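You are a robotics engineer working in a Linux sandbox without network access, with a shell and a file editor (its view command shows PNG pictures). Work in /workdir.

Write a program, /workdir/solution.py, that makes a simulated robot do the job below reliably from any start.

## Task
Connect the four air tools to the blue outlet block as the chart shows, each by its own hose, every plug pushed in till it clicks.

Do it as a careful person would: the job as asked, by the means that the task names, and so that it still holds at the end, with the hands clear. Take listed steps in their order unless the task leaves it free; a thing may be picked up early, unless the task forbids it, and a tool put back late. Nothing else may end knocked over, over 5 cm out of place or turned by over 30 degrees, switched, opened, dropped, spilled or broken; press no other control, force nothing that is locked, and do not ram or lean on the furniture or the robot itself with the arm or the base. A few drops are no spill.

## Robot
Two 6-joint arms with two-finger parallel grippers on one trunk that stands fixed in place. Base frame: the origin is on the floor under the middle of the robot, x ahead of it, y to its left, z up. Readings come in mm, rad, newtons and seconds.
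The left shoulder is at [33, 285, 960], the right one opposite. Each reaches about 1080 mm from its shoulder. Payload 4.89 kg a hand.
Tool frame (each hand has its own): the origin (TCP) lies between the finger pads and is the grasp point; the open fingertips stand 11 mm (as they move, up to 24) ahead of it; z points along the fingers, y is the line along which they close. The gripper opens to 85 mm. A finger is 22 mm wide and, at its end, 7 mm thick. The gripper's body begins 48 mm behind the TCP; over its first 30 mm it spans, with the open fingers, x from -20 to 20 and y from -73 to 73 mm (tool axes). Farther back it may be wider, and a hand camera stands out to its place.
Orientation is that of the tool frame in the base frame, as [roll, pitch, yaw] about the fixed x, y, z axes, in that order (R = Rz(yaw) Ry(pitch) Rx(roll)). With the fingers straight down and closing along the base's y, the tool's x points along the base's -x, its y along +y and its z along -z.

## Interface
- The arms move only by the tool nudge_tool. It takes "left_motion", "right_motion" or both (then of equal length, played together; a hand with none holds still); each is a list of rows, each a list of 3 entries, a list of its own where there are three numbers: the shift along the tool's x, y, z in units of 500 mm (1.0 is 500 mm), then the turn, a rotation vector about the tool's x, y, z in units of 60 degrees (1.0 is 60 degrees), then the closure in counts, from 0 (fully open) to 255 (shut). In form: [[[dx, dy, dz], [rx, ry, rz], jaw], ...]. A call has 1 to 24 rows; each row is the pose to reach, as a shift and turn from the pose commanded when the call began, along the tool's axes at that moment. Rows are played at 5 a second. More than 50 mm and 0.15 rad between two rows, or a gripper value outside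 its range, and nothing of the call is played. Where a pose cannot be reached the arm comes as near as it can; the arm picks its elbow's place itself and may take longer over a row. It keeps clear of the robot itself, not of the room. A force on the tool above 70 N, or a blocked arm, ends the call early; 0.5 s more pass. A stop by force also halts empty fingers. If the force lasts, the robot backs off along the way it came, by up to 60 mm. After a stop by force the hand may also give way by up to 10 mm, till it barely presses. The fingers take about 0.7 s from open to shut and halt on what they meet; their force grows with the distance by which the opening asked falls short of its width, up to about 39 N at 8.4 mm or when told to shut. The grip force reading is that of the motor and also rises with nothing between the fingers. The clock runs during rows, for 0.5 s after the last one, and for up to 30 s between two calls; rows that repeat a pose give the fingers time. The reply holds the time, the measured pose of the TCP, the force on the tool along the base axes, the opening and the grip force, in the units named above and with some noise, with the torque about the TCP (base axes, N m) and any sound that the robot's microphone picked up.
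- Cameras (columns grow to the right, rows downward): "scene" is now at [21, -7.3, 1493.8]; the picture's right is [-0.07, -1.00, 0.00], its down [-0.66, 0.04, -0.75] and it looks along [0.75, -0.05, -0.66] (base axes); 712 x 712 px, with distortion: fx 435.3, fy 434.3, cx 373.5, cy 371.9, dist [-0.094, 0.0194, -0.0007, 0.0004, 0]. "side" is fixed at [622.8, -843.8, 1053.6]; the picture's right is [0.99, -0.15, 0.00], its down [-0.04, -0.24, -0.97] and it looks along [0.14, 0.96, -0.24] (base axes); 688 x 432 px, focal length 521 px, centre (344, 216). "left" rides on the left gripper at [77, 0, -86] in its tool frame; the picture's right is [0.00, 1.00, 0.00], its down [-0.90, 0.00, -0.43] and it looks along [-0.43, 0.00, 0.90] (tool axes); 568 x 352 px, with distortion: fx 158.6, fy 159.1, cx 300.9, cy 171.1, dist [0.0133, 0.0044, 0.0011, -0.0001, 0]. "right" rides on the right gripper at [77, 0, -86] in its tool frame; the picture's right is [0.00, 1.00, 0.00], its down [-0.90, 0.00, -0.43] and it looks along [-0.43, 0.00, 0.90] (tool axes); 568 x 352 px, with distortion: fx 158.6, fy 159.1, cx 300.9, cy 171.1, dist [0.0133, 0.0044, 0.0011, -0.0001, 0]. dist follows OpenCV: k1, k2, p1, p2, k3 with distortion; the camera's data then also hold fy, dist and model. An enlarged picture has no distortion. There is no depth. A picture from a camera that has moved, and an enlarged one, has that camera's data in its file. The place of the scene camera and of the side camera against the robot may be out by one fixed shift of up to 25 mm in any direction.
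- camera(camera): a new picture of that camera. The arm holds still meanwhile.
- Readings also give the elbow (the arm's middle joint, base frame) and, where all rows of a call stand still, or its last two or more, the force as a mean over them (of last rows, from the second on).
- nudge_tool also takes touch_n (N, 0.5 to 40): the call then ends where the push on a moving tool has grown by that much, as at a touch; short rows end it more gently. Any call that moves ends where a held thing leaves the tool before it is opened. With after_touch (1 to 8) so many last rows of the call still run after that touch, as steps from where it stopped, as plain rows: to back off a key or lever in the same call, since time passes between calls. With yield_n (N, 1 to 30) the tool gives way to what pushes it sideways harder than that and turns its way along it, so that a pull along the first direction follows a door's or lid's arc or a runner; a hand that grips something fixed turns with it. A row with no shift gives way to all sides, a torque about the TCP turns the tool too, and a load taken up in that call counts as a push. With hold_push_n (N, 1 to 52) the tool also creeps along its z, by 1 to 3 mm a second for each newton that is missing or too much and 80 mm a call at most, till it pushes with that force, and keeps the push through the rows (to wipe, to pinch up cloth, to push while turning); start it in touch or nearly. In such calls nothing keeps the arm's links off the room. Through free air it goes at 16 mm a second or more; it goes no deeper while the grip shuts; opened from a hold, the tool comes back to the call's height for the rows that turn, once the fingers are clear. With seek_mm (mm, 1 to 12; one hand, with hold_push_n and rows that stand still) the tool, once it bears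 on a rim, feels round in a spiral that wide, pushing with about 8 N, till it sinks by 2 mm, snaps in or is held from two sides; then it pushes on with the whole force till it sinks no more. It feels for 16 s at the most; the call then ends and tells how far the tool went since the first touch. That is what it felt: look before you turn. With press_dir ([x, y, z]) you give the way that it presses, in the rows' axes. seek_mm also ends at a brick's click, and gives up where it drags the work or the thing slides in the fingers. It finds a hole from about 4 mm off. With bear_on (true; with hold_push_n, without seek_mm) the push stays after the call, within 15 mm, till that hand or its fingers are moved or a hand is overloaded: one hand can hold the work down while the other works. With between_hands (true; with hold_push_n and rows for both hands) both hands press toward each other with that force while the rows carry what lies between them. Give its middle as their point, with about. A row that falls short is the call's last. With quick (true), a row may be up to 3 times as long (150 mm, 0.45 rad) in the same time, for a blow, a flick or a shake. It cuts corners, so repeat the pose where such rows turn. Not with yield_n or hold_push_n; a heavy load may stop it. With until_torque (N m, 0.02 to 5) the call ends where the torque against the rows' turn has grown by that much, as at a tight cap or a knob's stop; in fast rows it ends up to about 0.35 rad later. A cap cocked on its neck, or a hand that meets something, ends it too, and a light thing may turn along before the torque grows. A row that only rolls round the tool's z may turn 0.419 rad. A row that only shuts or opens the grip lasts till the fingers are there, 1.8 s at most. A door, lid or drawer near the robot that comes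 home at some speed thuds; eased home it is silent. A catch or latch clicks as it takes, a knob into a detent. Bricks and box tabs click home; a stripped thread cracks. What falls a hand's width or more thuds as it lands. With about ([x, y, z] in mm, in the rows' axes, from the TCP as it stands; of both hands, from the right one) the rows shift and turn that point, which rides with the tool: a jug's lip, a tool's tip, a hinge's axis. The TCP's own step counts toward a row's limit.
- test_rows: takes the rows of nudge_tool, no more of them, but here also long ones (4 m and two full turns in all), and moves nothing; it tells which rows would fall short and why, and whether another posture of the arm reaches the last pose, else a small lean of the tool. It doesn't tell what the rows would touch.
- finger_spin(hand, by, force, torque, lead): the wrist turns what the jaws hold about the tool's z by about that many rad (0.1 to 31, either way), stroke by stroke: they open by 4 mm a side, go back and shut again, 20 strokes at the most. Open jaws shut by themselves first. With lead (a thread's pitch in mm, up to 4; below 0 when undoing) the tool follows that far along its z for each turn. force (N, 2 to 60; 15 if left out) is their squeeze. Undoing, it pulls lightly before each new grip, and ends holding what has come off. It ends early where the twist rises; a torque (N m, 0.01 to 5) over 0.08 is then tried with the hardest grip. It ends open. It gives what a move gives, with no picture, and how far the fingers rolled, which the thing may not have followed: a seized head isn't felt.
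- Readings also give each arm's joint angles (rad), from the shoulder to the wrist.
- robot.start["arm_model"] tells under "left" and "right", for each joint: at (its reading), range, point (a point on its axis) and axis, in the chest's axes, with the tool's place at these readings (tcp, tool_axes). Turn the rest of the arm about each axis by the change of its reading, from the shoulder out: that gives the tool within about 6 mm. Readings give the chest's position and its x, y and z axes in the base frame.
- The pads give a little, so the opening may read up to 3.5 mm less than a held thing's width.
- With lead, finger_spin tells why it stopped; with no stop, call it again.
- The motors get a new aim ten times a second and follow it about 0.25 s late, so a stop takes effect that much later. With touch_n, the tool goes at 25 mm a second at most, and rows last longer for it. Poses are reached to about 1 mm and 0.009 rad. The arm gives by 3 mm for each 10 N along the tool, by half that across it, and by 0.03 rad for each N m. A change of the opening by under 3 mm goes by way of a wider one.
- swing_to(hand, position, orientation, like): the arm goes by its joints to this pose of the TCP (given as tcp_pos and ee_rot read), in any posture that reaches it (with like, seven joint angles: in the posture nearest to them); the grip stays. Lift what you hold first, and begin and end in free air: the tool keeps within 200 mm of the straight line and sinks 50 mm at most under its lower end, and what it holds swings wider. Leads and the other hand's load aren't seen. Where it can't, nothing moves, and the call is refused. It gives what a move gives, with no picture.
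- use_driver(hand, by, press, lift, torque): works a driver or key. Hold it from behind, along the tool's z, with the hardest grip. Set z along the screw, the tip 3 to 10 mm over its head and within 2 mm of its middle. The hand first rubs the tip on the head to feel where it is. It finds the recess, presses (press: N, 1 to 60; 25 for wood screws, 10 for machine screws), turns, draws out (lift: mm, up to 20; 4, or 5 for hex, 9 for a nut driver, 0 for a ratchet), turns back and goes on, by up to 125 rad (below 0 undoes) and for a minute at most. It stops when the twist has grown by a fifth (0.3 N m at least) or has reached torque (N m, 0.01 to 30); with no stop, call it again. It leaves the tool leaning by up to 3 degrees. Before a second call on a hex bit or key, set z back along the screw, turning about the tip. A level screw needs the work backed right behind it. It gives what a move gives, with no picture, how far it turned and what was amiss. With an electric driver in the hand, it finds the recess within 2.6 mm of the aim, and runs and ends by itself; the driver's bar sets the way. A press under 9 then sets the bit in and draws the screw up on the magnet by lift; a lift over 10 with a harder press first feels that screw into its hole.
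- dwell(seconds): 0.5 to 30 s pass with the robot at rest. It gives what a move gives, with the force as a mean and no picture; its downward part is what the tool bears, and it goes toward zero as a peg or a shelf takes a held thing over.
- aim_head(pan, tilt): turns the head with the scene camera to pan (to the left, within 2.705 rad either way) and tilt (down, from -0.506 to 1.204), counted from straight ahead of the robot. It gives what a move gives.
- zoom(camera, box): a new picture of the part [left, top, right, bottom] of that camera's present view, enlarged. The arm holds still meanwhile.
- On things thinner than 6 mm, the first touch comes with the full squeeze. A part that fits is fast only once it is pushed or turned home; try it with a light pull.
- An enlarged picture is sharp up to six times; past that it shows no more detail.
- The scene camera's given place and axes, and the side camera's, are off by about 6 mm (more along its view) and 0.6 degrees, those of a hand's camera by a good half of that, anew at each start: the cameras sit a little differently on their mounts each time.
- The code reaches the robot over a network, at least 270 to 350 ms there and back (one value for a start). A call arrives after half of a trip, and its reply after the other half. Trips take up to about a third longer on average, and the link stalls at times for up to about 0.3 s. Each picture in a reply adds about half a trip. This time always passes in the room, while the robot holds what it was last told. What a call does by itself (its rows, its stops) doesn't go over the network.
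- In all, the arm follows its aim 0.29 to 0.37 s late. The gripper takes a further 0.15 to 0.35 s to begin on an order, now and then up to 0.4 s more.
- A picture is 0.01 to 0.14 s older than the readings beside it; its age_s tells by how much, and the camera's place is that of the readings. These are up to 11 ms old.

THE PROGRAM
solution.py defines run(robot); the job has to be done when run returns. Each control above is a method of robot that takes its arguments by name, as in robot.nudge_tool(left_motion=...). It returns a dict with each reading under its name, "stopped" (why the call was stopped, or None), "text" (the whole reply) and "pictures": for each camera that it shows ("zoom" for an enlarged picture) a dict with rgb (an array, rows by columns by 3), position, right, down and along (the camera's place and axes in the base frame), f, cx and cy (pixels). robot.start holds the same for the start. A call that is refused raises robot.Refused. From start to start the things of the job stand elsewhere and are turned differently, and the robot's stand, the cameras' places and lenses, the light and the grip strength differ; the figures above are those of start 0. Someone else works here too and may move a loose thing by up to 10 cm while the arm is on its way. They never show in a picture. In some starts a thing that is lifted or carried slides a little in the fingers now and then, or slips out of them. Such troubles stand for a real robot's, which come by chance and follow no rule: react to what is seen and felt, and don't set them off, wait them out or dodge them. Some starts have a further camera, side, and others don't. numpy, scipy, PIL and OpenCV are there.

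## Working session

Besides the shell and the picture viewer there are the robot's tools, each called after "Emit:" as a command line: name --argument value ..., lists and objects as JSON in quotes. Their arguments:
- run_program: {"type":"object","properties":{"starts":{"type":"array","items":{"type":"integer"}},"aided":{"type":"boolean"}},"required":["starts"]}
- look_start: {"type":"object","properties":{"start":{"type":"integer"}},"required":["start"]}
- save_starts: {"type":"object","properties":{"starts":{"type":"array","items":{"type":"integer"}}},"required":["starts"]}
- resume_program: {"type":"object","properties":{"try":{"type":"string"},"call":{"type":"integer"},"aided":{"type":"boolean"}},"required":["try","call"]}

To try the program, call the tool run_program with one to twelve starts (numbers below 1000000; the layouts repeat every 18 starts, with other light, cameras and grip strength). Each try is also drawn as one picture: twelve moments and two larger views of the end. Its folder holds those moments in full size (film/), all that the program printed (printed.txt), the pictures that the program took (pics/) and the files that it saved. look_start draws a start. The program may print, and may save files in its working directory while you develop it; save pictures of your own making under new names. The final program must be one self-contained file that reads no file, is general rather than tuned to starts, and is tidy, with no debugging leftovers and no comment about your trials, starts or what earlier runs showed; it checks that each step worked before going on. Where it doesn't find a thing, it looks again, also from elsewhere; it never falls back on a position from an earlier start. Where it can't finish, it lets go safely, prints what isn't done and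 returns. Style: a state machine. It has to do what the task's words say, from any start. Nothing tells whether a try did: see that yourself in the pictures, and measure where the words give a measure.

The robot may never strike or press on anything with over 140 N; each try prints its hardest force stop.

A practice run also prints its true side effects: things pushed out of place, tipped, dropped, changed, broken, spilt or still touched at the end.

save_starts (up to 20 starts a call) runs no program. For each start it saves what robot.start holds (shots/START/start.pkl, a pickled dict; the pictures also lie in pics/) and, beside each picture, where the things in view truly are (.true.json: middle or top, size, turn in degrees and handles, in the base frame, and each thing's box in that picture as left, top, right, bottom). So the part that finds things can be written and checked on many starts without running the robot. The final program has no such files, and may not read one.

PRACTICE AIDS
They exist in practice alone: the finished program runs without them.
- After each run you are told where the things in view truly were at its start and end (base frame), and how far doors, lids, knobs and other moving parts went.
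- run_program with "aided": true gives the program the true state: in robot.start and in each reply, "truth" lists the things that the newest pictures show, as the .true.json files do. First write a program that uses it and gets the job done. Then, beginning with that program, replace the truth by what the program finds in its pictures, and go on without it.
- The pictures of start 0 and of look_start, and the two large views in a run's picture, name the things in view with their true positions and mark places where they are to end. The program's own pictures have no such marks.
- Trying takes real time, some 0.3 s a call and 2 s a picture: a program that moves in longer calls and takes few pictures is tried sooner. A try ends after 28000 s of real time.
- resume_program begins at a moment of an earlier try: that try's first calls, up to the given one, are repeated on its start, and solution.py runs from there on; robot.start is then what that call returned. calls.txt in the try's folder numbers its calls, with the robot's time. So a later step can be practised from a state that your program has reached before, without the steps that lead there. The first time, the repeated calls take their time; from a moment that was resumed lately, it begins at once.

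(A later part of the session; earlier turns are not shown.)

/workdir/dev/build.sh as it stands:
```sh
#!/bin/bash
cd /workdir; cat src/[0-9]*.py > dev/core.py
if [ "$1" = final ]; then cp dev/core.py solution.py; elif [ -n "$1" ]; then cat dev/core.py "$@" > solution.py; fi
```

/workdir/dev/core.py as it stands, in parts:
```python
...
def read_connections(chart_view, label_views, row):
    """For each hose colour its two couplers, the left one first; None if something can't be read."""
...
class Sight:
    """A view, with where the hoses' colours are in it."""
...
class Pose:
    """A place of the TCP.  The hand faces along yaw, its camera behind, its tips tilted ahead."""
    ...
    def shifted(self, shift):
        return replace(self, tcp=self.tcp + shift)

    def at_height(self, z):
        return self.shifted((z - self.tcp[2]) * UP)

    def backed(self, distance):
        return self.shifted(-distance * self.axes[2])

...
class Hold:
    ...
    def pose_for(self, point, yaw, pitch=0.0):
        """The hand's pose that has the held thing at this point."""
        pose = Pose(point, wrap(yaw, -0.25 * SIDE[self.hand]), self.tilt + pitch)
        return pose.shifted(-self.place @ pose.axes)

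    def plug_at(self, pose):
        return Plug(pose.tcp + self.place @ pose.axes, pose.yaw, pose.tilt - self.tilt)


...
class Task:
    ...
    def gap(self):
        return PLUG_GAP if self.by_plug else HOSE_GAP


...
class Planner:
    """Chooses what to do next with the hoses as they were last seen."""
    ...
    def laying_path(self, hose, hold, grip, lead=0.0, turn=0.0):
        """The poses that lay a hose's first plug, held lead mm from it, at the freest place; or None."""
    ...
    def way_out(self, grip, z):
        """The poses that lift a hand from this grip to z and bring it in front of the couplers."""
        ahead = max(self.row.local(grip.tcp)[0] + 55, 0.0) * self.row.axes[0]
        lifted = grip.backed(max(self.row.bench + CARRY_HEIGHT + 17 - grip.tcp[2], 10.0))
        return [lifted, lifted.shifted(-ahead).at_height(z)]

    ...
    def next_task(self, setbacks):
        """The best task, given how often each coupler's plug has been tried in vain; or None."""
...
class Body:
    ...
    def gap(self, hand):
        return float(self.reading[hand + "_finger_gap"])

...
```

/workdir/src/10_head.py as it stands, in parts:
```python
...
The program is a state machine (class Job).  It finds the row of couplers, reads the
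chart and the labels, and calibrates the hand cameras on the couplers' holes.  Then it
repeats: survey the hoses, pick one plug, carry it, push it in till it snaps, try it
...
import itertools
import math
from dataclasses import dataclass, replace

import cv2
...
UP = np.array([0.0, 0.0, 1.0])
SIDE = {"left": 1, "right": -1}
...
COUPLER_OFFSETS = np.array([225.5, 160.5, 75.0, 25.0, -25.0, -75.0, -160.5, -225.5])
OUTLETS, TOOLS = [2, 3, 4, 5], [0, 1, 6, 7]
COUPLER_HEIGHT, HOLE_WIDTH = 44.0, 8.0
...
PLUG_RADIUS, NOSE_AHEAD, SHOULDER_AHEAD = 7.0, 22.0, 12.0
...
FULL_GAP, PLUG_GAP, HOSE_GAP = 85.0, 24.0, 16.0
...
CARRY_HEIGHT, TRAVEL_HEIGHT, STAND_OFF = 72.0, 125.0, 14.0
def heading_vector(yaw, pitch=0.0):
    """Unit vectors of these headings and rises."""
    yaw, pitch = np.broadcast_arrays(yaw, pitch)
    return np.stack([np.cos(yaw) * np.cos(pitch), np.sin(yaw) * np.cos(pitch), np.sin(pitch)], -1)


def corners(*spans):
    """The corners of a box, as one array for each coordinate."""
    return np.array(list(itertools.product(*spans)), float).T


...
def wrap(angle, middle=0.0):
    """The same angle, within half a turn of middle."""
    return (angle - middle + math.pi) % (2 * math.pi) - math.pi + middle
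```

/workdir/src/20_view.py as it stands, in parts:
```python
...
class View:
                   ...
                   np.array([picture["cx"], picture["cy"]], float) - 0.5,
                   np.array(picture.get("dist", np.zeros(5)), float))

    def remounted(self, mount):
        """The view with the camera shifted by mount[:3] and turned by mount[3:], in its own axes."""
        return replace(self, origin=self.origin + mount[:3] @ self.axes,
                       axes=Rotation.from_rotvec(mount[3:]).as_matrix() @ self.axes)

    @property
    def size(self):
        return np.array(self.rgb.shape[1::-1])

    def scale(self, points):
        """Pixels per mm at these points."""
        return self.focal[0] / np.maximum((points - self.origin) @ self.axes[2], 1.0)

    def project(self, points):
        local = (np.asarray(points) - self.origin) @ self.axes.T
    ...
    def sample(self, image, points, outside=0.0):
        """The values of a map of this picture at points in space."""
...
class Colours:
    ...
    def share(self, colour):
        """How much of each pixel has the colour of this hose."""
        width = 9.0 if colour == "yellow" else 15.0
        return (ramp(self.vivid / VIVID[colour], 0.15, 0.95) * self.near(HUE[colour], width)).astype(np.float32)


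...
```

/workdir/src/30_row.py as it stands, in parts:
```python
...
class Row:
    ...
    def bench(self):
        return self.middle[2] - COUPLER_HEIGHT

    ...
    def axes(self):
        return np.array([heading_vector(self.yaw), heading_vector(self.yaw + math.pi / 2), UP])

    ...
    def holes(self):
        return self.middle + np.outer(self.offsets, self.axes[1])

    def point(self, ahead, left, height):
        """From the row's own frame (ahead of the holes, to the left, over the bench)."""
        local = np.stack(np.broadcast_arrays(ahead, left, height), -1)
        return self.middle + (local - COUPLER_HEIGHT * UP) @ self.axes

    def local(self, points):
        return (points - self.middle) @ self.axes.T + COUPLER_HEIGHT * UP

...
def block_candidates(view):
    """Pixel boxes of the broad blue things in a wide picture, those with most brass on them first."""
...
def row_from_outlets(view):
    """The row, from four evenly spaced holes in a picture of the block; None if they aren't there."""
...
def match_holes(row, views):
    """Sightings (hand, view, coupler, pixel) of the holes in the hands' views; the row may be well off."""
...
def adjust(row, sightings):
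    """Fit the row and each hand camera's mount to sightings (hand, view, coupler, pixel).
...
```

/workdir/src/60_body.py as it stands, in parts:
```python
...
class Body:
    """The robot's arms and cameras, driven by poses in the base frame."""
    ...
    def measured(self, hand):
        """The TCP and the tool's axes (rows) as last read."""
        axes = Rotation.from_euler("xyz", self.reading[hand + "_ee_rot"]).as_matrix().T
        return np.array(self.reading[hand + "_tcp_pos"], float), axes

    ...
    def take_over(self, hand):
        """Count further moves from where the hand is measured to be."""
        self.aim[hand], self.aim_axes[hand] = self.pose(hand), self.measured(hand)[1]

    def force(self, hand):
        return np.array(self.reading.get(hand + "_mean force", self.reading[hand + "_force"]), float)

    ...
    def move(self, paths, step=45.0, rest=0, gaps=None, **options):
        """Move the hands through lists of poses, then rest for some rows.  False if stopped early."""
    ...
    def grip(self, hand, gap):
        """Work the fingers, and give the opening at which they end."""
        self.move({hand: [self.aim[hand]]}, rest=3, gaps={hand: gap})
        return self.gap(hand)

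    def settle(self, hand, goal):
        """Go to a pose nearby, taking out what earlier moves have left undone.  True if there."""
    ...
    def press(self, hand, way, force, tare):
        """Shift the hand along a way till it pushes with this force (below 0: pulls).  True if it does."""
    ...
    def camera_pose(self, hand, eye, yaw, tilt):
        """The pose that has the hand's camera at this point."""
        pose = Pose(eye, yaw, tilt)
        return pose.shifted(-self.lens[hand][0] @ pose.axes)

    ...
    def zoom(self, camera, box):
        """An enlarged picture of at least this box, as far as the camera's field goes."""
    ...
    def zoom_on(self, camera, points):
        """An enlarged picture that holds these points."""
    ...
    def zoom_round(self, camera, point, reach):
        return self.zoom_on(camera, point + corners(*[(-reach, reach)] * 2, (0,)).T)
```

```bash
cd /workdir/src && cat > 70_job.py <<'EOF'
# ---------------------------------------------------------------------------------------
# The job
# ---------------------------------------------------------------------------------------

class Job:
    """The state machine.  Each state is a method that returns the next state, or None at the end."""

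    MOST_TASKS = 45

    # Where a camera looks at the couplers from: how far to its side it aims, the hand's yaw and tilt,
    # the camera's distance and rise (degrees), and half the width that it takes in.
    CALIBRATION_VIEWS = [(130, 0, 35, 270, 38, 150), (170, 45, 20, 200, 50, 90),
                         (170, 0, 0, 180, 60, 110), (170, -45, 20, 200, 50, 90)]
    # Where a camera looks at the hoses from, in the row's frame, and the hand's tilt (degrees).
    SURVEY_VIEWS = [(-150, 195, 300, 0), (-330, 300, 260, 25)]
    # How these places change when a look is repeated.
    OTHER_PLACES = [(0, 0, 0), (-30, 45, 30), (20, -20, 70), (-60, 10, 110)]

    def __init__(self, robot):
        self.body = Body(robot)
        self.row = self.connections = self.planner = self.task = self.tare = None
        self.calibrated, self.views = False, []
        self.clicked = set()
        self.looks, self.setbacks = Counter(), Counter()
        self.tasks = 0

    def run(self):
        state = self.find_row
        while state:
            try:
                state = state()
            except self.body.robot.Refused as refusal:
                print("Refused:", refusal)
                state = None if state == self.finish else self.finish

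    def again(self, state, most):
        """The same state once more, or the end if it has had that many looks."""
        self.looks[state.__name__] += 1
        return state if self.looks[state.__name__] < most else self.finish

    # Finding things ----------------------------------------------------------------------

    def find_row(self):
        """Find the outlet block with the head's camera, and from it the row of couplers."""
        body, look = self.body, self.looks["find_row"]
        body.move({hand: [self.parked(hand)] for hand in SIDE})
        if look:
            body.call("aim_head", pan=[0.0, 0.3, -0.3][look % 3], tilt=[0.72, 0.55, 0.9][look // 3])
        for box in block_candidates(body.look("scene")):
            view = body.zoom("scene", box + [-8, -14, 8, 8])
            self.row = row_from_outlets(view)
            if self.row:
                return self.read_chart
        return self.again(self.find_row, 9)

    def read_chart(self):
        """Read the chart and the labels: with the head's camera, and failing that with the hands'."""
        body, row, look = self.body, self.row, self.looks["read_chart"]
        if look >= 2 and not self.calibrated:
            return self.calibrate
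        labels = {}
        for group in (TOOLS[:2], OUTLETS, TOOLS[2:]):
            left = row.offsets[group]
            camera = self.viewpoint(look, row.point(-90, left.mean(), 230), 15)
            view = body.zoom_on(camera, row.point(*corners((0, 80), (left.max() + 50, left.min() - 50), (30, 80))))
            labels.update(dict.fromkeys(group, view))
        camera = self.viewpoint(look, row.point(-220, 120 * (-1) ** look, 260), 50)
        half = 330 + 60 * (look % 2)
        chart = body.zoom_on(camera, row.point(*corners((120, 300), (-half, half), (30, 260))))
        self.connections = read_connections(chart.upright(), labels, row)
        if self.connections is None:
            return self.again(self.read_chart, 6)
        print("Couplers for each hose, counted from the left:", self.connections)
        return self.survey if self.calibrated else self.calibrate

    def viewpoint(self, look, eye, tilt):
        """The head's camera for the first two looks; after that a hand's, brought to this eye point."""
        if look < 2:
            return "scene"
        hand = "left" if eye[1] > 0 else "right"
        self.travel(hand, self.body.camera_pose(hand, eye + 20 * (look - 2) * UP, self.row.yaw, math.radians(tilt)))
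        return hand

    def calibrate(self):
        """Fit the row and the hand cameras' mounts to the holes, seen from several sides."""
        body, row = self.body, self.row
        change = self.OTHER_PLACES[self.looks["calibrate"]]
        for left, yaw, tilt, distance, rise, half in self.CALIBRATION_VIEWS:
            poses = {}
            for hand, side in SIDE.items():
                heading = row.yaw + side * math.radians(yaw)
                eye = (row.point(change[0], side * (left + abs(change[1])), COUPLER_HEIGHT)
                       - distance * heading_vector(heading, -math.radians(rise)))
                poses[hand] = [body.camera_pose(hand, eye, heading, math.radians(tilt))]
            body.move(poses, rest=2)
            for hand, side in SIDE.items():
                box = corners((-15, 15), (side * left - half, side * left + half), (25, 60))
                self.views.append((hand, body.zoom_on(hand, row.point(*box))))
        sightings = match_holes(row, self.views)
        for tolerance in (3.0, 0.8, 0.8):
            if min(sum(sighting[0] == hand for sighting in sightings) for hand in SIDE) < 7:
                return self.again(self.calibrate, 3)
            fitted, mounts, errors = adjust(row, sightings)
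            sightings = list(itertools.compress(sightings, errors < tolerance))
        self.row, self.calibrated = fitted, True
        body.mount.update(mounts)
        return self.survey if self.connections else self.read_chart

    def survey(self):
        """Look at all the hoses from four places."""
        body, row = self.body, self.row
        change = self.OTHER_PLACES[self.looks["survey"] % len(self.OTHER_PLACES)]
        sights = []
        for *place, tilt in self.SURVEY_VIEWS:
            ahead, left, height = np.add(place, change)
            body.move({hand: [body.camera_pose(hand, row.point(ahead, side * left, height), row.yaw, math.radians(tilt))]
                       for hand, side in SIDE.items()}, rest=2, gaps=dict.fromkeys(SIDE, FULL_GAP))
            for hand, side in SIDE.items():
                sights.append(Sight(body.zoom_on(hand, row.point(*corners((-240, 20), (-side * 50, side * 470), (0,))))))
        hoses = [find_hose(sights, row, colour, couplers) for colour, couplers in self.connections.items()]
        self.planner = Planner(row, body.shoulders, self.connections, [hose for hose in hoses if hose])
        return self.choose

    def choose(self):
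        """Pick the next task.  Where a hose wasn't seen whole, look from elsewhere first."""
        hoses = self.planner.hoses
        self.clicked &= {seat for hose in hoses for seat in hose.seats}
        if len(self.clicked) == len(COUPLER_OFFSETS) or self.tasks == self.MOST_TASKS:
            return self.finish
        doubtful = sum(hose.whole or None not in hose.seats for hose in hoses) < len(self.connections)
        self.task = None if doubtful and self.looks["survey"] == 0 else self.planner.next_task(self.setbacks)
        if self.task is None:
            return self.again(self.survey, 8)
        self.looks["survey"] = 0
        self.tasks += 1
        return self.approach

    # Handling a plug ---------------------------------------------------------------------

    def approach(self):
        """Hover over the plug or hose, and see that it still lies there."""
        body, task, row = self.body, self.task, self.row
        hand, colour = task.hold.hand, task.hose.colour
        if not self.travel(hand, task.grip.backed(70), task.gap):
            return self.fail("the hand met something on its way")
        expected = task.hold.plug_at(task.grip)
        sight = Sight(body.zoom_round(hand, expected.centre, 45))
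        if not task.by_plug:
            there = sight.view.sample(sight.share[colour], expected.centre + np.outer(np.arange(-3, 4), task.grip.axes[1]))
            return self.take if there.max() > 0.5 else self.withdraw
        plug = fit_plug([sight], colour, expected, [3.0, 2.5, 0.5, 0.12, 0.02], row.bench)
        if not plug.seen or math.dist(plug.centre, expected.centre) > 6:
            return self.fail("the plug isn't where it was")
        task.grip = task.hold.pose_for(np.r_[plug.centre[:2], expected.centre[2]], plug.yaw, expected.pitch)
        return self.take

    def take(self):
        """Go down over the plug or hose and close the fingers on it."""
        body, task = self.body, self.task
        hand, near = task.hold.hand, task.grip.backed(22)
        body.move({hand: [near]}, step=15.0, rest=2)
        body.settle(hand, near)
        body.move({hand: [task.grip]}, step=5.0, touch_n=8.0)
        if math.dist(body.measured(hand)[0], task.grip.tcp) > 3.5:
            return self.fail("the fingers landed on something")
        body.grip(hand, 0.0)
        if not self.holding():
            return self.fail("the fingers didn't close on it alone")
        return self.lay_down if task.path else self.carry

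    def holding(self):
        low, high = (12.0, 17.5) if self.task.by_plug else (1.5, 7.5)
        return low < self.body.gap(self.task.hold.hand) < high

    def stand_off(self):
        """The pose that has the held plug's nose just in front of its hole."""
        centre = self.row.holes[self.task.coupler] - (NOSE_AHEAD + STAND_OFF) * self.row.axes[0] + 0.3 * UP
        return self.task.hold.pose_for(centre, self.row.yaw)

    def carry(self):
        """Lift the plug and bring it in front of its coupler."""
        body, task, row = self.body, self.task, self.row
        goal = self.stand_off()
        above = goal.shifted((CARRY_HEIGHT - COUPLER_HEIGHT) * UP - 5 * row.axes[0])
        path = [*self.planner.way_out(task.grip, above.tcp[2]), above]
        if body.move({task.hold.hand: path}, step=25.0) and self.holding():
            body.move({task.hold.hand: [goal]}, step=10.0, rest=2)
        return self.line_up if self.holding() else self.fail("the plug slipped out")

    def line_up(self):
        """See how the plug sits in the fingers, and set its nose before the hole."""
        body, task = self.body, self.task
        hand = task.hold.hand
        pose = body.pose(hand)
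        expected = task.hold.plug_at(pose)
        sight = Sight(body.zoom_round(hand, expected.centre, 32))
        plug = fit_plug([sight], task.hose.colour, expected, [2.0, 0.7, 1.0, 0.03, 0.04], self.row.bench)
        if not plug.seen or math.dist(plug.centre, expected.centre) > 5:
            return self.put_back("the plug has shifted in the fingers")
        task.hold = replace(task.hold, place=pose.axes @ (plug.centre - pose.tcp))
        return self.push if body.settle(hand, self.stand_off()) else self.put_back("the coupler is out of reach")

    def push(self):
        """Push the plug in till it snaps; if it bears on the rim instead, feel for the hole."""
        body, hand = self.body, self.task.hold.hand
        start, way = self.stand_off(), self.row.axes[0]
        self.tare, body.sounds = body.force(hand), ""
        body.move({hand: [start.shifted((STAND_OFF - 4) * way)]}, step=5.0)
        body.move({hand: [start.shifted((STAND_OFF + 19) * way)]}, step=1.5, touch_n=26.0)
        if "snap" not in body.sounds and self.holding():
            body.press(hand, way, 3.0, self.tare)
            body.move({hand: [body.aim[hand]]}, rest=2, hold_push_n=26.0, seek_mm=6.0,
                      press_dir=(body.aim_axes[hand] @ way).tolist())
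            body.take_over(hand)
        if not self.holding():
            return self.fail("the plug slipped out")
        return self.try_pull if "snap" in body.sounds else self.put_back("the plug didn't snap in")

    def try_pull(self):
        """Pull lightly on the plug; if it stays in, let it go."""
        body, hand, way = self.body, self.task.hold.hand, self.row.axes[0]
        body.press(hand, way, 3.0, self.tare)
        seated = body.measured(hand)[0]
        held = body.press(hand, way, -4.0, self.tare)
        if not held or "pop" in body.sounds or (seated - body.measured(hand)[0]) @ way > 3:
            return self.put_back("the plug came out again")
        body.press(hand, way, 2.0, self.tare)
        self.clicked.add(self.task.coupler)
        print(f"The {self.task.hose.colour} hose has clicked into coupler {self.task.coupler}.")
        return self.withdraw

    def put_back(self, why):
        """Draw the held plug back from the coupler, to lay it down and take it afresh."""
        body, task = self.body, self.task
        print(f"The {task.hose.colour} hose: {why}.")
        task.grip = self.stand_off().shifted(-8 * self.row.axes[0])
        body.move({task.hold.hand: [task.grip]}, step=6.0)
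        rest = task.hold.pose_for(self.row.point(-75, self.row.offsets[task.coupler], PLUG_RADIUS), self.row.yaw)
        task.path = self.planner.laying_path(task.hose, task.hold, task.grip) or [rest.backed(50), rest]
        return self.lay_down

    def lay_down(self):
        """Carry what the hand holds along the task's path, and set it on the bench."""
        body, task = self.body, self.task
        hand, (*way, high, spot) = task.hold.hand, task.path
        self.setbacks[task.coupler] += 1
        body.move({hand: [*way, high]}, step=22.0)
        body.move({hand: [spot]}, step=5.0, touch_n=6.0)
        return self.withdraw

    def fail(self, why):
        print(f"The {self.task.hose.colour} hose: {why}.")
        self.setbacks[self.task.coupler] += 1
        return self.withdraw

    def withdraw(self):
        """Open the fingers a little and lift the hand clear."""
        self.let_go(self.task.hold.hand)
        return self.survey

    def finish(self):
        """Take the hands away, and say what is left undone."""
        if self.task:
            self.let_go(self.task.hold.hand)
        self.body.move({hand: [self.parked(hand)] for hand in SIDE}, gaps=dict.fromkeys(SIDE, FULL_GAP))
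        if self.planner is None:
            print("Nothing is connected: the couplers or the chart could not be made out.")
        for colour, couplers in (self.connections or {}).items():
            missing = sorted(set(couplers) - self.clicked)
            print(f"The {colour} hose " + (f"is NOT in couplers {missing}." if missing else "is connected."))

    # Moves that several states share -----------------------------------------------------

    def parked(self, hand):
        return Pose(self.body.shoulders[hand] + [500.0, 40.0 * SIDE[hand], 130.0])

    def travel(self, hand, goal, gap=FULL_GAP):
        """Bring an empty hand to a pose from above, while the other one makes room."""
        other = next(name for name in SIDE if name != hand)
        above = goal.at_height(max(goal.tcp[2], self.row.bench + TRAVEL_HEIGHT))
        return self.body.move({hand: [above, goal], other: [self.parked(other)]}, rest=2, gaps={hand: gap})

    def let_go(self, hand):
        body = self.body
        if body.gap_asked[hand] == 0:
            body.grip(hand, max(self.task.gap, body.gap(hand) + 8))
        lifted = body.aim[hand].backed(30)
        body.move({hand: [lifted, lifted.at_height(max(lifted.tcp[2], self.row.bench + TRAVEL_HEIGHT))]}, step=20.0)


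def run(robot):
    Job(robot).run()
EOF
python - <<'EOF'
s=open('/workdir/src/10_head.py').read()
s=s.replace("import math\n","import math\nfrom collections import Counter\n")
open('/workdir/src/10_head.py','w').write(s)
s=open('/workdir/src/20_view.py').read()
s=s.replace('''    @property
    def size(self):''','''    def upright(self):
        """The view turned by half a turn, if it stands on its head."""
        if self.axes[1, 2] < 0:
            return self
        return replace(self, rgb=self.rgb[::-1, ::-1].copy(), axes=self.axes * [[-1], [-1], [1]],
                       centre=self.size - 1 - self.centre)

    @property
    def size(self):''')
open('/workdir/src/20_view.py','w').write(s)
EOF
cd ../dev && cat > log.py <<'EOF'


# ---- development logging ----
import pickle, dataclasses, builtins, time as _time
np.set_printoptions(precision=1, suppress=True, linewidth=200)
LOG=open('log.txt','w'); DUMP=[]
def log(*a): builtins.print(*a,file=LOG); LOG.flush()
def print(*a): log('>>',*a)
def plain(x):
    if dataclasses.is_dataclass(x): return {'__c':type(x).__name__,**{f.name:plain(getattr(x,f.name)) for f in dataclasses.fields(x)}}
    if isinstance(x,Sight): return plain(x.view)
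    if isinstance(x,dict): return {k:plain(v) for k,v in x.items()}
    if isinstance(x,(list,tuple)): return [plain(v) for v in x]
    return x
_call=Body.call; NCALL=[0]
def call(self,name,**a):
    r=_call(self,name,**a); NCALL[0]+=1
    if name=='nudge_tool':
        hs=[h for h in SIDE if h+'_motion' in a]
        o={k:v for k,v in a.items() if 'motion' not in k}
        if len(hs)==1 or r['stopped'] or r.get('heard'):
            h=hs[0]; log('   c%d t%.0f'%(NCALL[0],r['time_s']),h[0],len(a[h+'_motion']),o or '',self.measured(h)[0],'e',self.measured(h)[0]-self.aim[h].tcp,'F',self.force(h),'gap',self.gap(h),r['stopped'] or '',r.get('heard') or '', r['text'][:300].replace('\n',' ') if 'seek_mm' in a else '')
    return r
Body.call=call
_fit=fit_plug; JOB=[None]; STATE=['']
def fit_plug(sights,colour,guess,spread,floor):
    p=_fit(sights,colour,guess,spread,floor)
    if len(sights)==1:
        fr=np.array([heading_vector(guess.yaw), heading_vector(guess.yaw + math.pi / 2), UP])
        log('   fit',STATE[0],fr@(p.centre-guess.centre),'dyaw %.2f dpitch %.2f q %.2f'%(p.yaw-guess.yaw,p.pitch-guess.pitch,p.quality))
        DUMP.append(plain(dict(kind=STATE[0],view=sights[0].view,colour=colour,guess=guess,plug=p,call=NCALL[0])))
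    return p
_find=find_hose; LAST=[None]
def find_hose(sights,*a): LAST[0]=sights; return _find(sights,*a)
def wrapstate(n):
    f=getattr(Job,n)
    def g(self):
        STATE[0]=n; log('--',n,'c%d t%.0f'%(NCALL[0],self.body.reading['time_s']))
        r=f(self)
        if n=='calibrate': log(self.row,self.body.mount)
        if n=='survey':
            DUMP.append(plain(dict(kind=n,views=LAST[0],row=self.row,hoses=self.planner.hoses,call=NCALL[0],setbacks=dict(self.setbacks))))
            for h in self.planner.hoses: log('   ',h.colour,len(h.line),'' if h.whole else 'NOTWHOLE',h.seats,*['%s y%.0f q%.2f'%(self.row.local(p.centre),math.degrees(wrap(p.yaw)),p.quality) for p in h.plugs])
        if n=='choose' and self.task and r==self.approach:
            t=self.task; log('   TASK',t.hose.colour,t.coupler,t.hold.hand,'tilt %.0f'%math.degrees(t.hold.tilt),'plug' if t.by_plug else 'hose',self.row.local(t.grip.tcp),('RELOC to %s'%self.row.local(t.path[-1].tcp)) if t.path else '')
            DUMP.append(plain(dict(kind='task',task=t)))
        return r
    g.__name__=n; setattr(Job,n,g)
for n in 'find_row read_chart calibrate survey choose approach take carry line_up push try_pull lay_down withdraw finish'.split(): wrapstate(n)
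def run(robot):
    job=Job(robot); t0=_time.time()
    try: job.run()
    except Exception:
        import traceback; log(traceback.format_exc()); builtins.print(traceback.format_exc())
    finally:
        pickle.dump(DUMP,open('d.pkl','wb'))
        builtins.print('clicked',len(job.clicked),'tasks',job.tasks,'setbacks',dict(job.setbacks),'real %.0f'%(_time.time()-t0))
EOF
./build.sh dev/log.py; cd ..; python -c "import solution"; rm -f log.txt
```

```text
(no output)
```

Emit:
run_program --starts '[18]'

```text
start 18: the program ran to its end; ended at 2188 s after 1142 calls; force stops 0; side effects: none; picture: runs/008_start18/film.png
truly, at the start (base frame, mm): yellow air hose middle [849.0, -77.0, 743.0]; yellow plug middle [812.0, 159.0, 747.0], turned 72.0 degrees; yellow plug middle [865.0, -316.0, 747.0], turned 56.0 degrees; blue air hose middle [711.0, -135.0, 743.0]; blue plug middle [696.0, 105.0, 747.0], turned 33.0 degrees; blue plug middle [727.0, -374.0, 747.0], turned 107.0 degrees; red air hose middle [861.0, 81.0, 743.0]; red plug middle [834.0, 320.0, 747.0], turned 107.0 degrees; red plug middle [889.0, -157.0, 747.0], turned 114.0 degrees; green air hose middle [788.0, -8.0, 743.0]; green plug middle [729.0, 224.0, 747.0], turned 159.0 degrees; green plug middle [848.0, -241.0, 747.0], turned 143.0 degrees; scrap tray middle [888.0, -550.0, 755.0], turned -90.0 degrees; clamp flange middle [848.0, -750.0, 861.0], turned -90.0 degrees; clogged brush middle [848.0, -750.0, 844.0], turned -90.0 degrees
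truly, at the end (base frame, mm): yellow air hose middle [795.0, -19.0, 764.0]; yellow plug middle [870.0, 120.0, 784.0], turned -1.0 degrees; yellow plug middle [870.0, -115.0, 784.0], turned -87.0 degrees; blue air hose middle [724.0, -155.0, 754.0]; blue plug middle [870.0, -65.0, 784.0], turned 27.0 degrees; blue plug middle [773.0, -330.0, 750.0], turned -108.0 degrees; red air hose middle [749.0, 230.0, 754.0]; red plug middle [739.0, 129.0, 747.0], turned 69.0 degrees; red plug middle [766.0, 282.0, 748.0], turned 112.0 degrees; green air hose middle [811.0, 144.0, 756.0]; green plug middle [716.0, 17.0, 747.0], turned 107.0 degrees; green plug middle [825.0, 329.0, 749.0], turned 147.0 degrees
clicked 2 tasks 45 setbacks {3: 5, 5: 7, 6: 6, 7: 9, 0: 2, 2: 3} real 2857
```

```bash
cd /workdir/runs/008_start18 && head -150 log.txt | cut -c1-220
```

```text
-- find_row c0 t0
-- read_chart c3 t2
>> Couplers for each hose, counted from the left: {'yellow': [1, 5], 'blue': [4, 7], 'red': [0, 3], 'green': [2, 6]}
-- calibrate c7 t2
Row(middle=array([883.3, -39.9, 785.3]), yaw=np.float64(-0.0011779002969014001), offsets=array([ 223.9,  159.3,   74.8,   25.1,  -24.8,  -74.7, -159.7, -224.7])) {'scene': array([0., 0., 0., 0., 0., 0.]), 'right': array(
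-- survey c19 t21
    yellow 61  [None, None] [-70.4 198.9   7. ] y100 q0.69 [ -15.9 -275.2    7. ] y-85 q0.70
    blue 62  [None, None] [-155.2 -333.6    7. ] y-86 q0.74 [-185.6  145.     7. ] y92 q0.63
    red 61  [None, None] [-48.2 358.4   7. ] y94 q0.74 [   7.  -115.6    7. ] y-79 q0.72
    green 61  [None, None] [ -34.2 -200.3    7. ] y-75 q0.64 [-153.5  263.3    7. ] y104 q0.68
-- choose c25 t29
   TASK yellow 1 left tilt 0 plug [-70.  196.9  24. ] 
-- approach c25 t29
   fit approach [-0.7  0.5  0. ] dyaw 0.05 dpitch 0.00 q 0.82
-- take c27 t36
   c28 t39 l 6  [811.5 157.1 787.6] e [-1.7  0.8  0.3] F [ 0.1 -0.1 -0.3] gap 23.7   
   c29 t41 l 3  [813.5 155.9 787.5] e [ 0.3 -0.4  0.2] F [ 0.1 -0.1  0.1] gap 23.7   
   c30 t43 l 5 {'touch_n': 8.0} [814.6 155.1 765.3] e [ 1.4 -1.2 -0. ] F [0.3 0.6 0.6] gap 23.7   
   c31 t45 l 4  [814.5 155.  765.2] e [ 1.3 -1.3 -0.1] F [-0.2 -0.2 -0. ] gap 15.6   
-- carry c31 t45
   c32 t50 l 18  [842.7 119.  830.2] e [ 2.3 -0.5 -0.4] F [ 0.2 -0.7  0.9] gap 15.6   
   c33 t52 l 5  [847.8 118.3 801. ] e [ 2.4 -1.2 -1.6] F [ 0.  -0.2 -0.6] gap 15.6   
-- line_up c33 t52
   fit line_up [ 0.8 -0.4  0.1] dyaw 0.02 dpitch 0.00 q 0.47
   c35 t54 l 3  [844.6 119.8 802.9] e [-0.  -0.   0.4] F [-0.1  0.  -0.2] gap 15.6   
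-- push c35 t54
   c36 t56 l 3  [854.3 120.3 803.8] e [-0.3  0.5  1.3] F [-0.2  0.   0.3] gap 15.6   
   c37 t60 l 16 {'touch_n': 26.0} [867.3 119.9 802.9] e [-10.3   0.1   0.4] F [-0.8 -2.3 -0.3] gap 15.6 stopped in row 16 (left hand): the force on the tool changed by as much as was asked; the commanded pose now lies on
-- try_pull c37 t60
   c38 t62 l 4  [867.1 119.8 802.8] e [-0.9 -0.1 -0.1] F [-3.1 -0.4 -1.7] gap 15.6   
   c39 t64 l 5  [867.1 119.8 802.7] e [ 1.2 -0.1 -0.2] F [ 0.6 -0.8 -2.7] gap 15.6   
   c40 t65 l 4  [867.  119.8 802.7] e [ 2.1 -0.1 -0.2] F [ 3.6 -0.6 -3.7] gap 15.6   
   c41 t67 l 5  [867.  119.8 802.7] e [ 0.4 -0.1 -0.2] F [ 0.4 -0.3 -2.7] gap 15.6   
   c42 t69 l 4  [867.1 119.7 802.8] e [-0.3 -0.2 -0.1] F [-3.3  0.3 -2.4] gap 15.6   
>> The yellow hose has clicked into coupler 1.
-- withdraw c42 t69
   c43 t72 l 4  [868.  119.5 804. ] e [ 0.6 -0.4  1.1] F [-0.8  0.2 -0.4] gap 23.9   
   c44 t74 l 4  [867.8 120.8 867. ] e [0.1 0.9 0.7] F [-0.2  0.1 -0.1] gap 23.9   
-- survey c44 t74
    yellow 61  [1, None] [-12.4 159.5  43.8] y-0 q0.74 [ -12.6 -239.     7. ] y-73 q0.72
    blue 61  [None, None] [-155.5 -333.5    7. ] y-87 q0.74 [-185.6  145.3    7. ] y92 q0.64
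    red 61  [None, None] [-47.8 358.5   7. ] y92 q0.74 [   7.3 -115.6    7. ] y-78 q0.73
    green 62  [None, None] [ -34.5 -200.3    7. ] y-73 q0.70 [-153.5  263.5    7. ] y104 q0.70
-- choose c50 t80
   TASK red 0 left tilt 0 plug [-47.7 356.5  24. ] 
-- approach c50 t80
   fit approach [-0.3  0.9  0. ] dyaw 0.07 dpitch -0.00 q 0.82
-- take c52 t88
   c53 t91 l 6  [835.7 316.4 788.2] e [ 0.5 -0.   0.9] F [ 0.1  0.1 -0.3] gap 23.4   
   c54 t93 l 3  [835.8 316.4 787.4] e [ 0.6 -0.   0.1] F [-0.3 -0.2 -0.2] gap 23.4   
   c55 t94 l 3  [835.  317.2 787.6] e [-0.2  0.8  0.3] F [-0.1  0.  -0.2] gap 23.4   
   c56 t96 l 3  [835.4 316.5 786.8] e [ 0.2  0.1 -0.5] F [-0.  -0.1 -0. ] gap 23.4   
   c57 t98 l 5 {'touch_n': 8.0} [835.6 315.5 766. ] e [ 0.4 -0.9  0.7] F [0.3 0.  0.2] gap 23.4   
   c58 t100 l 4  [835.5 315.5 765.9] e [ 0.3 -0.9  0.6] F [-0.  -0.  -0.2] gap 15.5   
-- carry c58 t100
   c59 t105 l 17  [840.7 183.2 831.9] e [ 0.2 -0.9  1.3] F [0.5 0.  0. ] gap 15.5   
   c60 t107 l 5  [844.7 183.9 802.5] e [-0.8 -0.2 -0.1] F [ 0.4 -0.1 -0.5] gap 15.5   
-- line_up c60 t107
   fit line_up [ 0.1 -0.3 -0.1] dyaw 0.02 dpitch 0.00 q 0.46
   c62 t109 l 3  [845.8 184.8 802.4] e [ 0.4  0.4 -0.3] F [ 0.1  0.3 -0.1] gap 15.5   
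   c63 t110 l 3  [845.9 184.8 803.3] e [0.5 0.4 0.6] F [-0.1 -0.3 -0.4] gap 15.5   
   c64 t112 l 3  [845.9 184.2 802.6] e [ 0.5 -0.2 -0.1] F [ 0.3 -0.3 -0.1] gap 15.5   
-- push c64 t112
   c65 t114 l 3  [856.  183.5 802.9] e [ 0.6 -0.9  0.2] F [-0.1  0.5 -0.2] gap 15.5   
   c66 t118 l 16 {'touch_n': 26.0} [867.  184.7 803.7] e [-11.4   0.4   1. ] F [-4.9  1.2  2.3] gap 15.5 stopped in row 15 (left hand): the force on the tool changed by as much as was asked; the commanded pose now lies o
-- try_pull c66 t118
   c67 t119 l 4  [866.7 184.7 803.4] e [ 0.4 -0.  -0.3] F [-4.3  3.   2.4] gap 15.5   
   c68 t121 l 4  [866.6 184.7 803.4] e [ 0.7 -0.  -0.3] F [-0.3  2.7  0. ] gap 15.5   
   c69 t123 l 4  [866.6 184.7 803.4] e [ 0.  -0.  -0.3] F [-2.9  3.   0.8] gap 15.5   
   c70 t125 l 5  [866.5 184.7 803.3] e [ 2.1 -0.  -0.4] F [ 2.6  2.2 -0.2] gap 15.5   
   c71 t127 l 4  [866.2 184.7 803.4] e [ 2.3 -0.  -0.3] F [ 6.3  1.2 -0.9] gap 15.5   
   c72 t128 l 4  [866.2 184.6 803.4] e [ 1.7 -0.1 -0.3] F [ 3.   2.1 -0.4] gap 15.5   
   c73 t130 l 4  [866.3 184.6 803.5] e [ 0.3 -0.1 -0.2] F [-0.9  2.9  0.2] gap 15.5   
>> The red hose has clicked into coupler 0.
-- withdraw c73 t130
   c74 t132 l 4  [866.3 183.8 803.2] e [ 0.3 -0.9 -0.5] F [-0.2  0.6  0.1] gap 24.0   
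   c75 t134 l 4  [863.7 184.1 864.9] e [-2.7 -0.6 -1.4] F [ 0.7 -0.6 -0.7] gap 24.0   
-- survey c75 t134
    yellow 61  [1, None] [-12.4 159.7  43.8] y-0 q0.74 [ -12.6 -239.     7. ] y-72 q0.70
    blue 61  [None, None] [-155.5 -333.5    7. ] y-86 q0.75 [-185.8  145.3    7. ] y93 q0.65
    red 61  [0, None] [-12.6 224.4  43.8] y-0 q0.75 [   6.6 -118.8    7. ] y-66 q0.75
    green 62  [None, None] [ -34.9 -200.3    7. ] y-73 q0.70 [-153.5  263.5    7. ] y103 q0.70
-- choose c81 t141
   TASK red 3 right tilt 0 hose [-38.8 -15.5  24. ] RELOC to [-127.7  103.3   28. ]
-- approach c81 t141
-- take c83 t147
   c84 t150 r 6  [847.9 -56.  788.4] e [ 3.5 -0.7  1.1] F [ 0.3 -0.3 -0.1] gap 16.1   
   c85 t152 r 3  [843.9 -55.3 787.7] e [-0.5 -0.   0.4] F [ 0.  -0.1  0. ] gap 16.1   
   c86 t153 r 3  [844.6 -55.3 787.6] e [ 0.2 -0.   0.3] F [ 0.1  0.  -0. ] gap 16.1   
   c87 t155 r 5 {'touch_n': 8.0} [845.1 -55.2 766.1] e [0.7 0.1 0.8] F [0.2 0.5 0.1] gap 16.1   
   c88 t158 r 4  [845.1 -55.2 766.1] e [0.7 0.1 0.8] F [-0.1 -0.   0.2] gap 3.9   
-- lay_down c88 t158
   c89 t162 r 19  [752.4  29.3 853.9] e [ 0.4 -0.9  0.6] F [-0.3  0.3 -1.2] gap 3.9   
   c90 t167 r 19 {'touch_n': 6.0} [756.2  62.9 770.3] e [ 0.5 -0.7  1. ] F [ 0.5 -1.   0.5] gap 3.9   
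-- withdraw c90 t167
   c91 t169 r 4  [756.   62.8 770.3] e [ 0.3 -0.8  1. ] F [-0.2 -0.4  0.2] gap 16.0   
   c92 t172 r 6  [756.2  63.7 867.8] e [0.5 0.1 1.5] F [-0.2  0.6 -0.1] gap 16.0   
-- survey c92 t172
    yellow 61  [1, None] [-12.4 159.6  43.9] y-0 q0.74 [ -13.1 -229.1    7. ] y-71 q0.69
    blue 62  [None, None] [-155.4 -333.4    7. ] y-86 q0.75 [-185.4  144.3    7. ] y87 q0.63
    red 61  [0, None] [-12.4 224.4  43.8] y-0 q0.75 [-111.8  -96.9    7. ] y-92 q0.66
    green 61  [None, None] [ -35.1 -200.6    7. ] y-75 q0.70 [-156.3  261.6    7. ] y94 q0.70
-- choose c98 t179
   TASK red 3 right tilt 6 plug [-111.6  -93.1   25.1] 
-- approach c98 t179
   fit approach [ 0.7 -0.5  0.1] dyaw 0.01 dpitch 0.00 q 0.82
-- take c100 t186
   c101 t189 r 6  [ 770.  -131.5  789.6] e [-1.  -0.2  1.4] F [-0.1 -0.1  0. ] gap 23.7   
   c102 t191 r 3  [ 771.2 -131.5  787.7] e [ 0.2 -0.2 -0.5] F [-0.2  0.2  0.2] gap 23.7   
   c103 t192 r 3  [ 771.1 -130.7  787.9] e [ 0.1  0.6 -0.3] F [-0.2  0.   0.1] gap 23.7   
   c104 t194 r 3  [ 771.  -131.5  788.8] e [-0.  -0.2  0.6] F [ 0.1 -0.1  0.1] gap 23.7   
   c105 t196 r 5 {'touch_n': 8.0} [ 771.3 -133.7  766.8] e [ 0.4 -0.1  0.4] F [ 0.7 -0.1  0.7] gap 23.7   
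   c106 t198 r 4  [ 771.3 -133.7  766.8] e [ 0.4 -0.1  0.4] F [-0.1 -0.1  0.1] gap 15.6   
-- carry c106 t198
   c107 t202 r 16  [838.5 -15.7 831.6] e [-0.  -0.9 -0.1] F [ 0.1 -0.3 -1.1] gap 15.6   
   c108 t204 r 5  [844.5 -15.1 803.4] e [ 1.  -0.3 -0.3] F [ 0.1 -0.2 -0.3] gap 15.6   
-- line_up c108 t204
   fit line_up [-1.   0.5 -0. ] dyaw -0.01 dpitch 0.01 q 0.71
-- push c109 t204
   c110 t206 r 3  [855.5 -15.2 802.6] e [ 1.   0.  -1.1] F [ 0.7 -0.9  0.7] gap 15.6   
   c111 t210 r 16 {'touch_n': 26.0} [865.9 -15.  804.6] e [-11.6   0.3   0.9] F [-3.4 -1.   1.8] gap 15.6 stopped in row 15 (right hand): the force on the tool changed by as much as was asked; the commanded pose now lies
-- try_pull c111 t210
   c112 t212 r 5  [865.4 -15.5 804.4] e [ 1.8 -0.5 -0.2] F [3.  2.1 0.5] gap 15.6   
   c113 t214 r 4  [865.5 -15.5 804.4] e [ 0.4 -0.5 -0.2] F [ 1.2  2.5 -0.1] gap 15.6   
   c114 t216 r 4  [865.5 -15.4 804.5] e [-0.6 -0.4 -0.1] F [-2.9  0.2  0.8] gap 15.6   
>> The red hose has clicked into coupler 3.
-- withdraw c114 t216
   c115 t218 r 4  [866.5 -15.8 804. ] e [ 0.4 -0.8 -0.6] F [-0.7  0.1  0.3] gap 24.1   
   c116 t220 r 4  [862.1 -16.2 864.5] e [-1.3 -1.2 -1.8] F [ 0.   0.  -1.2] gap 24.1   
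-- survey c116 t220
    yellow 61  [1, None] [-12.5 159.4  43.8] y0 q0.74 [ -13.2 -228.3    7. ] y-70 q0.69
    blue 61  [None, None] [-155.5 -333.1    7. ] y-86 q0.76 [-185.8  144.2    7. ] y88 q0.64
    red 61  [0, 3] [-12.5 224.4  43.9] y0 q0.74 [-12.4  25.2  44. ] y0 q0.81
    green 61  [None, None] [-157.   261.4    7. ] y95 q0.71 [ -35.5 -199.8    7. ] y-73 q0.72
-- choose c122 t227
   TASK green 2 left tilt 6 plug [-156.7  257.7   25.1] 
-- approach c122 t227
   fit approach [-1.1  0.7  0. ] dyaw 0.02 dpitch 0.00 q 0.82
-- take c124 t234
   c125 t236 l 6  [728.4 213.6 784. ] e [ 1.8 -0.9 -4.2] F [ 0.2 -0.1  0.3] gap 23.6   
   c126 t238 l 3  [726.8 214.5 787.8] e [ 0.2 -0.  -0.4] F [-0.1  0.2 -0. ] gap 23.6   
   c127 t240 l 5 {'touch_n': 8.0} [727.1 216.  765.6] e [ 0.7 -0.8 -0.8] F [ 0.4 -0.7 -0.4] gap 23.6   
   c128 t242 l 4  [727.  216.  765.8] e [ 0.6 -0.8 -0.6] F [-0.2  0.   0.1] gap 15.5   
-- carry c128 t242
   c129 t247 l 17  [839.1  34.  830.7] e [ 0.5 -1.  -1. ] F [-0.6  0.5  0. ] gap 15.5   
   c130 t249 l 5  [844.7  34.4 802.3] e [ 1.1 -0.6 -1.4] F [-0.2  0.  -0.2] gap 15.5   
-- line_up c130 t249
   fit line_up [ 0.8 -0.2  0.2] dyaw 0.02 dpitch 0.00 q 0.45
   c132 t251 l 3  [842.1  35.  803.9] e [-0.7 -0.2  0.5] F [-0.   0.5 -0.2] gap 15.5   
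   c133 t253 l 3  [843.1  35.  803.8] e [ 0.3 -0.2  0.4] F [-0.1  0.2  0. ] gap 15.5   
```

```bash
cd /workdir/runs/008_start18 && grep -E "TASK|>>" log.txt | cut -c1-150
```

```text
>> Couplers for each hose, counted from the left: {'yellow': [1, 5], 'blue': [4, 7], 'red': [0, 3], 'green': [2, 6]}
   TASK yellow 1 left tilt 0 plug [-70.  196.9  24. ] 
>> The yellow hose has clicked into coupler 1.
   TASK red 0 left tilt 0 plug [-47.7 356.5  24. ] 
>> The red hose has clicked into coupler 0.
   TASK red 3 right tilt 0 hose [-38.8 -15.5  24. ] RELOC to [-127.7  103.3   28. ]
   TASK red 3 right tilt 6 plug [-111.6  -93.1   25.1] 
>> The red hose has clicked into coupler 3.
   TASK green 2 left tilt 6 plug [-156.7  257.7   25.1] 
>> The green hose has clicked into coupler 2.
   TASK yellow 5 right tilt 0 hose [ -49.  -155.9   24. ] RELOC to [-70.7 -61.2  28. ]
   TASK green 6 right tilt 12 plug [ -37.3 -203.1   25.9] 
>> The green hose: the plug slipped out.
   TASK yellow 5 right tilt 0 hose [-65.6 -70.9  24. ] RELOC to [-69.7 -59.1  28. ]
   TASK green 6 right tilt 0 hose [ -37.4 -159.7   49.8] RELOC to [ -68.  -208.8   28. ]
>> The green hose: the fingers didn't close on it alone.
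   TASK yellow 5 right tilt 0 hose [-70.5 -64.6  24. ] RELOC to [-69.7 -59.1  28. ]
   TASK yellow 5 right tilt 6 plug [-39.4 -87.9  25.1] 
>> The yellow hose has clicked into coupler 5.
   TASK green 6 right tilt 0 hose [ -67.7 -154.8   38.9] RELOC to [ -75.1 -157.6   28. ]
   TASK green 6 right tilt 6 plug [ -41.2 -192.2   25.1] 
>> The green hose has clicked into coupler 6.
   TASK blue 7 right tilt 0 plug [-155.3 -331.3   24. ] 
>> The blue hose has clicked into coupler 7.
   TASK blue 4 right tilt 6 plug [-206.7  149.2   25.1] 
>> The blue hose has clicked into coupler 4.
   TASK blue 7 right tilt 0 hose [ -25.2 -227.3   56.6] RELOC to [-102.9 -298.1   28. ]
>> The blue hose: the fingers landed on something.
   TASK blue 7 right tilt 0 hose [ -25.  -229.1   56.6] RELOC to [-102.9 -298.1   28. ]
>> The blue hose: the fingers landed on something.
   TASK blue 7 right tilt 0 hose [ -64.8 -224.4   49.5] RELOC to [ -74.9 -257.5   28. ]
   TASK blue 7 right tilt 0 plug [ -49.5 -294.7   24. ] 
>> The blue hose has clicked into coupler 7.
   TASK blue 7 right tilt 0 hose [ -55.  -221.    60.7] RELOC to [ -74.7 -257.5   28. ]
   TASK blue 7 right tilt 0 plug [ -53.4 -290.6   24. ] 
>> The blue hose: the plug didn't snap in.
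   TASK green 6 right tilt 0 hose [ -55.9 -158.7   55.4] RELOC to [ -75.  -157.5   28. ]
   TASK green 6 right tilt 0 plug [ -51.1 -190.1   24. ] 
>> The green hose has clicked into coupler 6.
   TASK red 3 right tilt 0 hose [-24.5  25.2  58.9] RELOC to [-95.   51.7  28. ]
>> The red hose: the fingers didn't close on it alone.
   TASK green 6 right tilt 0 hose [ -84.  -152.7   45.8] RELOC to [-124.5   -6.1   28. ]
   TASK red 3 right tilt 0 hose [-56.7  26.8  55.3] RELOC to [-106.1   93.8   28. ]
   TASK blue 7 right tilt 0 hose [-155.1 -264.7   24.6] RELOC to [-128.1 -246.    28. ]
   TASK blue 7 right tilt 0 plug [-107.4 -310.2   24. ] 
>> The blue hose: the plug didn't snap in.
   TASK yellow 5 right tilt 0 hose [-56.  -74.5  56.6] RELOC to [-97.5 -66.4  28. ]
   TASK yellow 5 right tilt 0 plug [ -72.  -104.6   24. ] 
>> The yellow hose has clicked into coupler 5.
   TASK red 3 left tilt 0 hose [-136.8  154.6   24. ] RELOC to [-84.9 194.1  28. ]
   TASK blue 7 right tilt 0 plug [-122.1 -328.7   24. ] 
>> The blue hose has clicked into coupler 7.
   TASK red 3 left tilt 0 hose [-135.5  188.4   24. ] RELOC to [-105.9  200.9   28. ]
   TASK yellow 5 right tilt 0 hose [-86.  -72.4  43.5] RELOC to [-85.1   3.   28. ]
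   TASK yellow 5 right tilt 0 hose [-161.9  -74.7   47.3] RELOC to [-102.1    5.3   28. ]
   TASK yellow 5 right tilt 0 plug [-47.9 -68.3  24. ] 
>> The yellow hose has clicked into coupler 5.
   TASK red 0 left tilt 0 hose [-213.   185.1   24. ] RELOC to [-136.2  203.1   28. ]
   TASK blue 7 right tilt 0 hose [ -25.  -227.5   60.6] RELOC to [-103.  -298.1   28. ]
>> The blue hose: the fingers landed on something.
   TASK red 0 left tilt 0 plug [-131.7  318.1   24. ] 
>> The red hose: the fingers landed on something.
   TASK green 6 right tilt 0 hose [-154.7   12.5   44. ] RELOC to [-74.1  24.6  28. ]
   TASK green 2 left tilt 0 hose [-82.1  99.4  41.6] RELOC to [-80.1  23.6  28. ]
   TASK green 2 left tilt 0 hose [-143.4   80.2   27. ] RELOC to [-56.5 184.1  28. ]
   TASK green 2 left tilt 0 hose [-55.  207.2  45.1] RELOC to [-74.6 300.6  28. ]
   TASK yellow 5 right tilt 0 plug [-76.3 -68.2  48.8] 
>> The yellow hose: the fingers didn't close on it alone.
   TASK blue 7 right tilt 0 hose [ -55.7 -224.7   52.7] RELOC to [-120.2 -246.    28. ]
>> The yellow hose is NOT in couplers [5].
>> The blue hose is NOT in couplers [7].
>> The red hose is NOT in couplers [0, 3].
>> The green hose is NOT in couplers [2, 6].
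```

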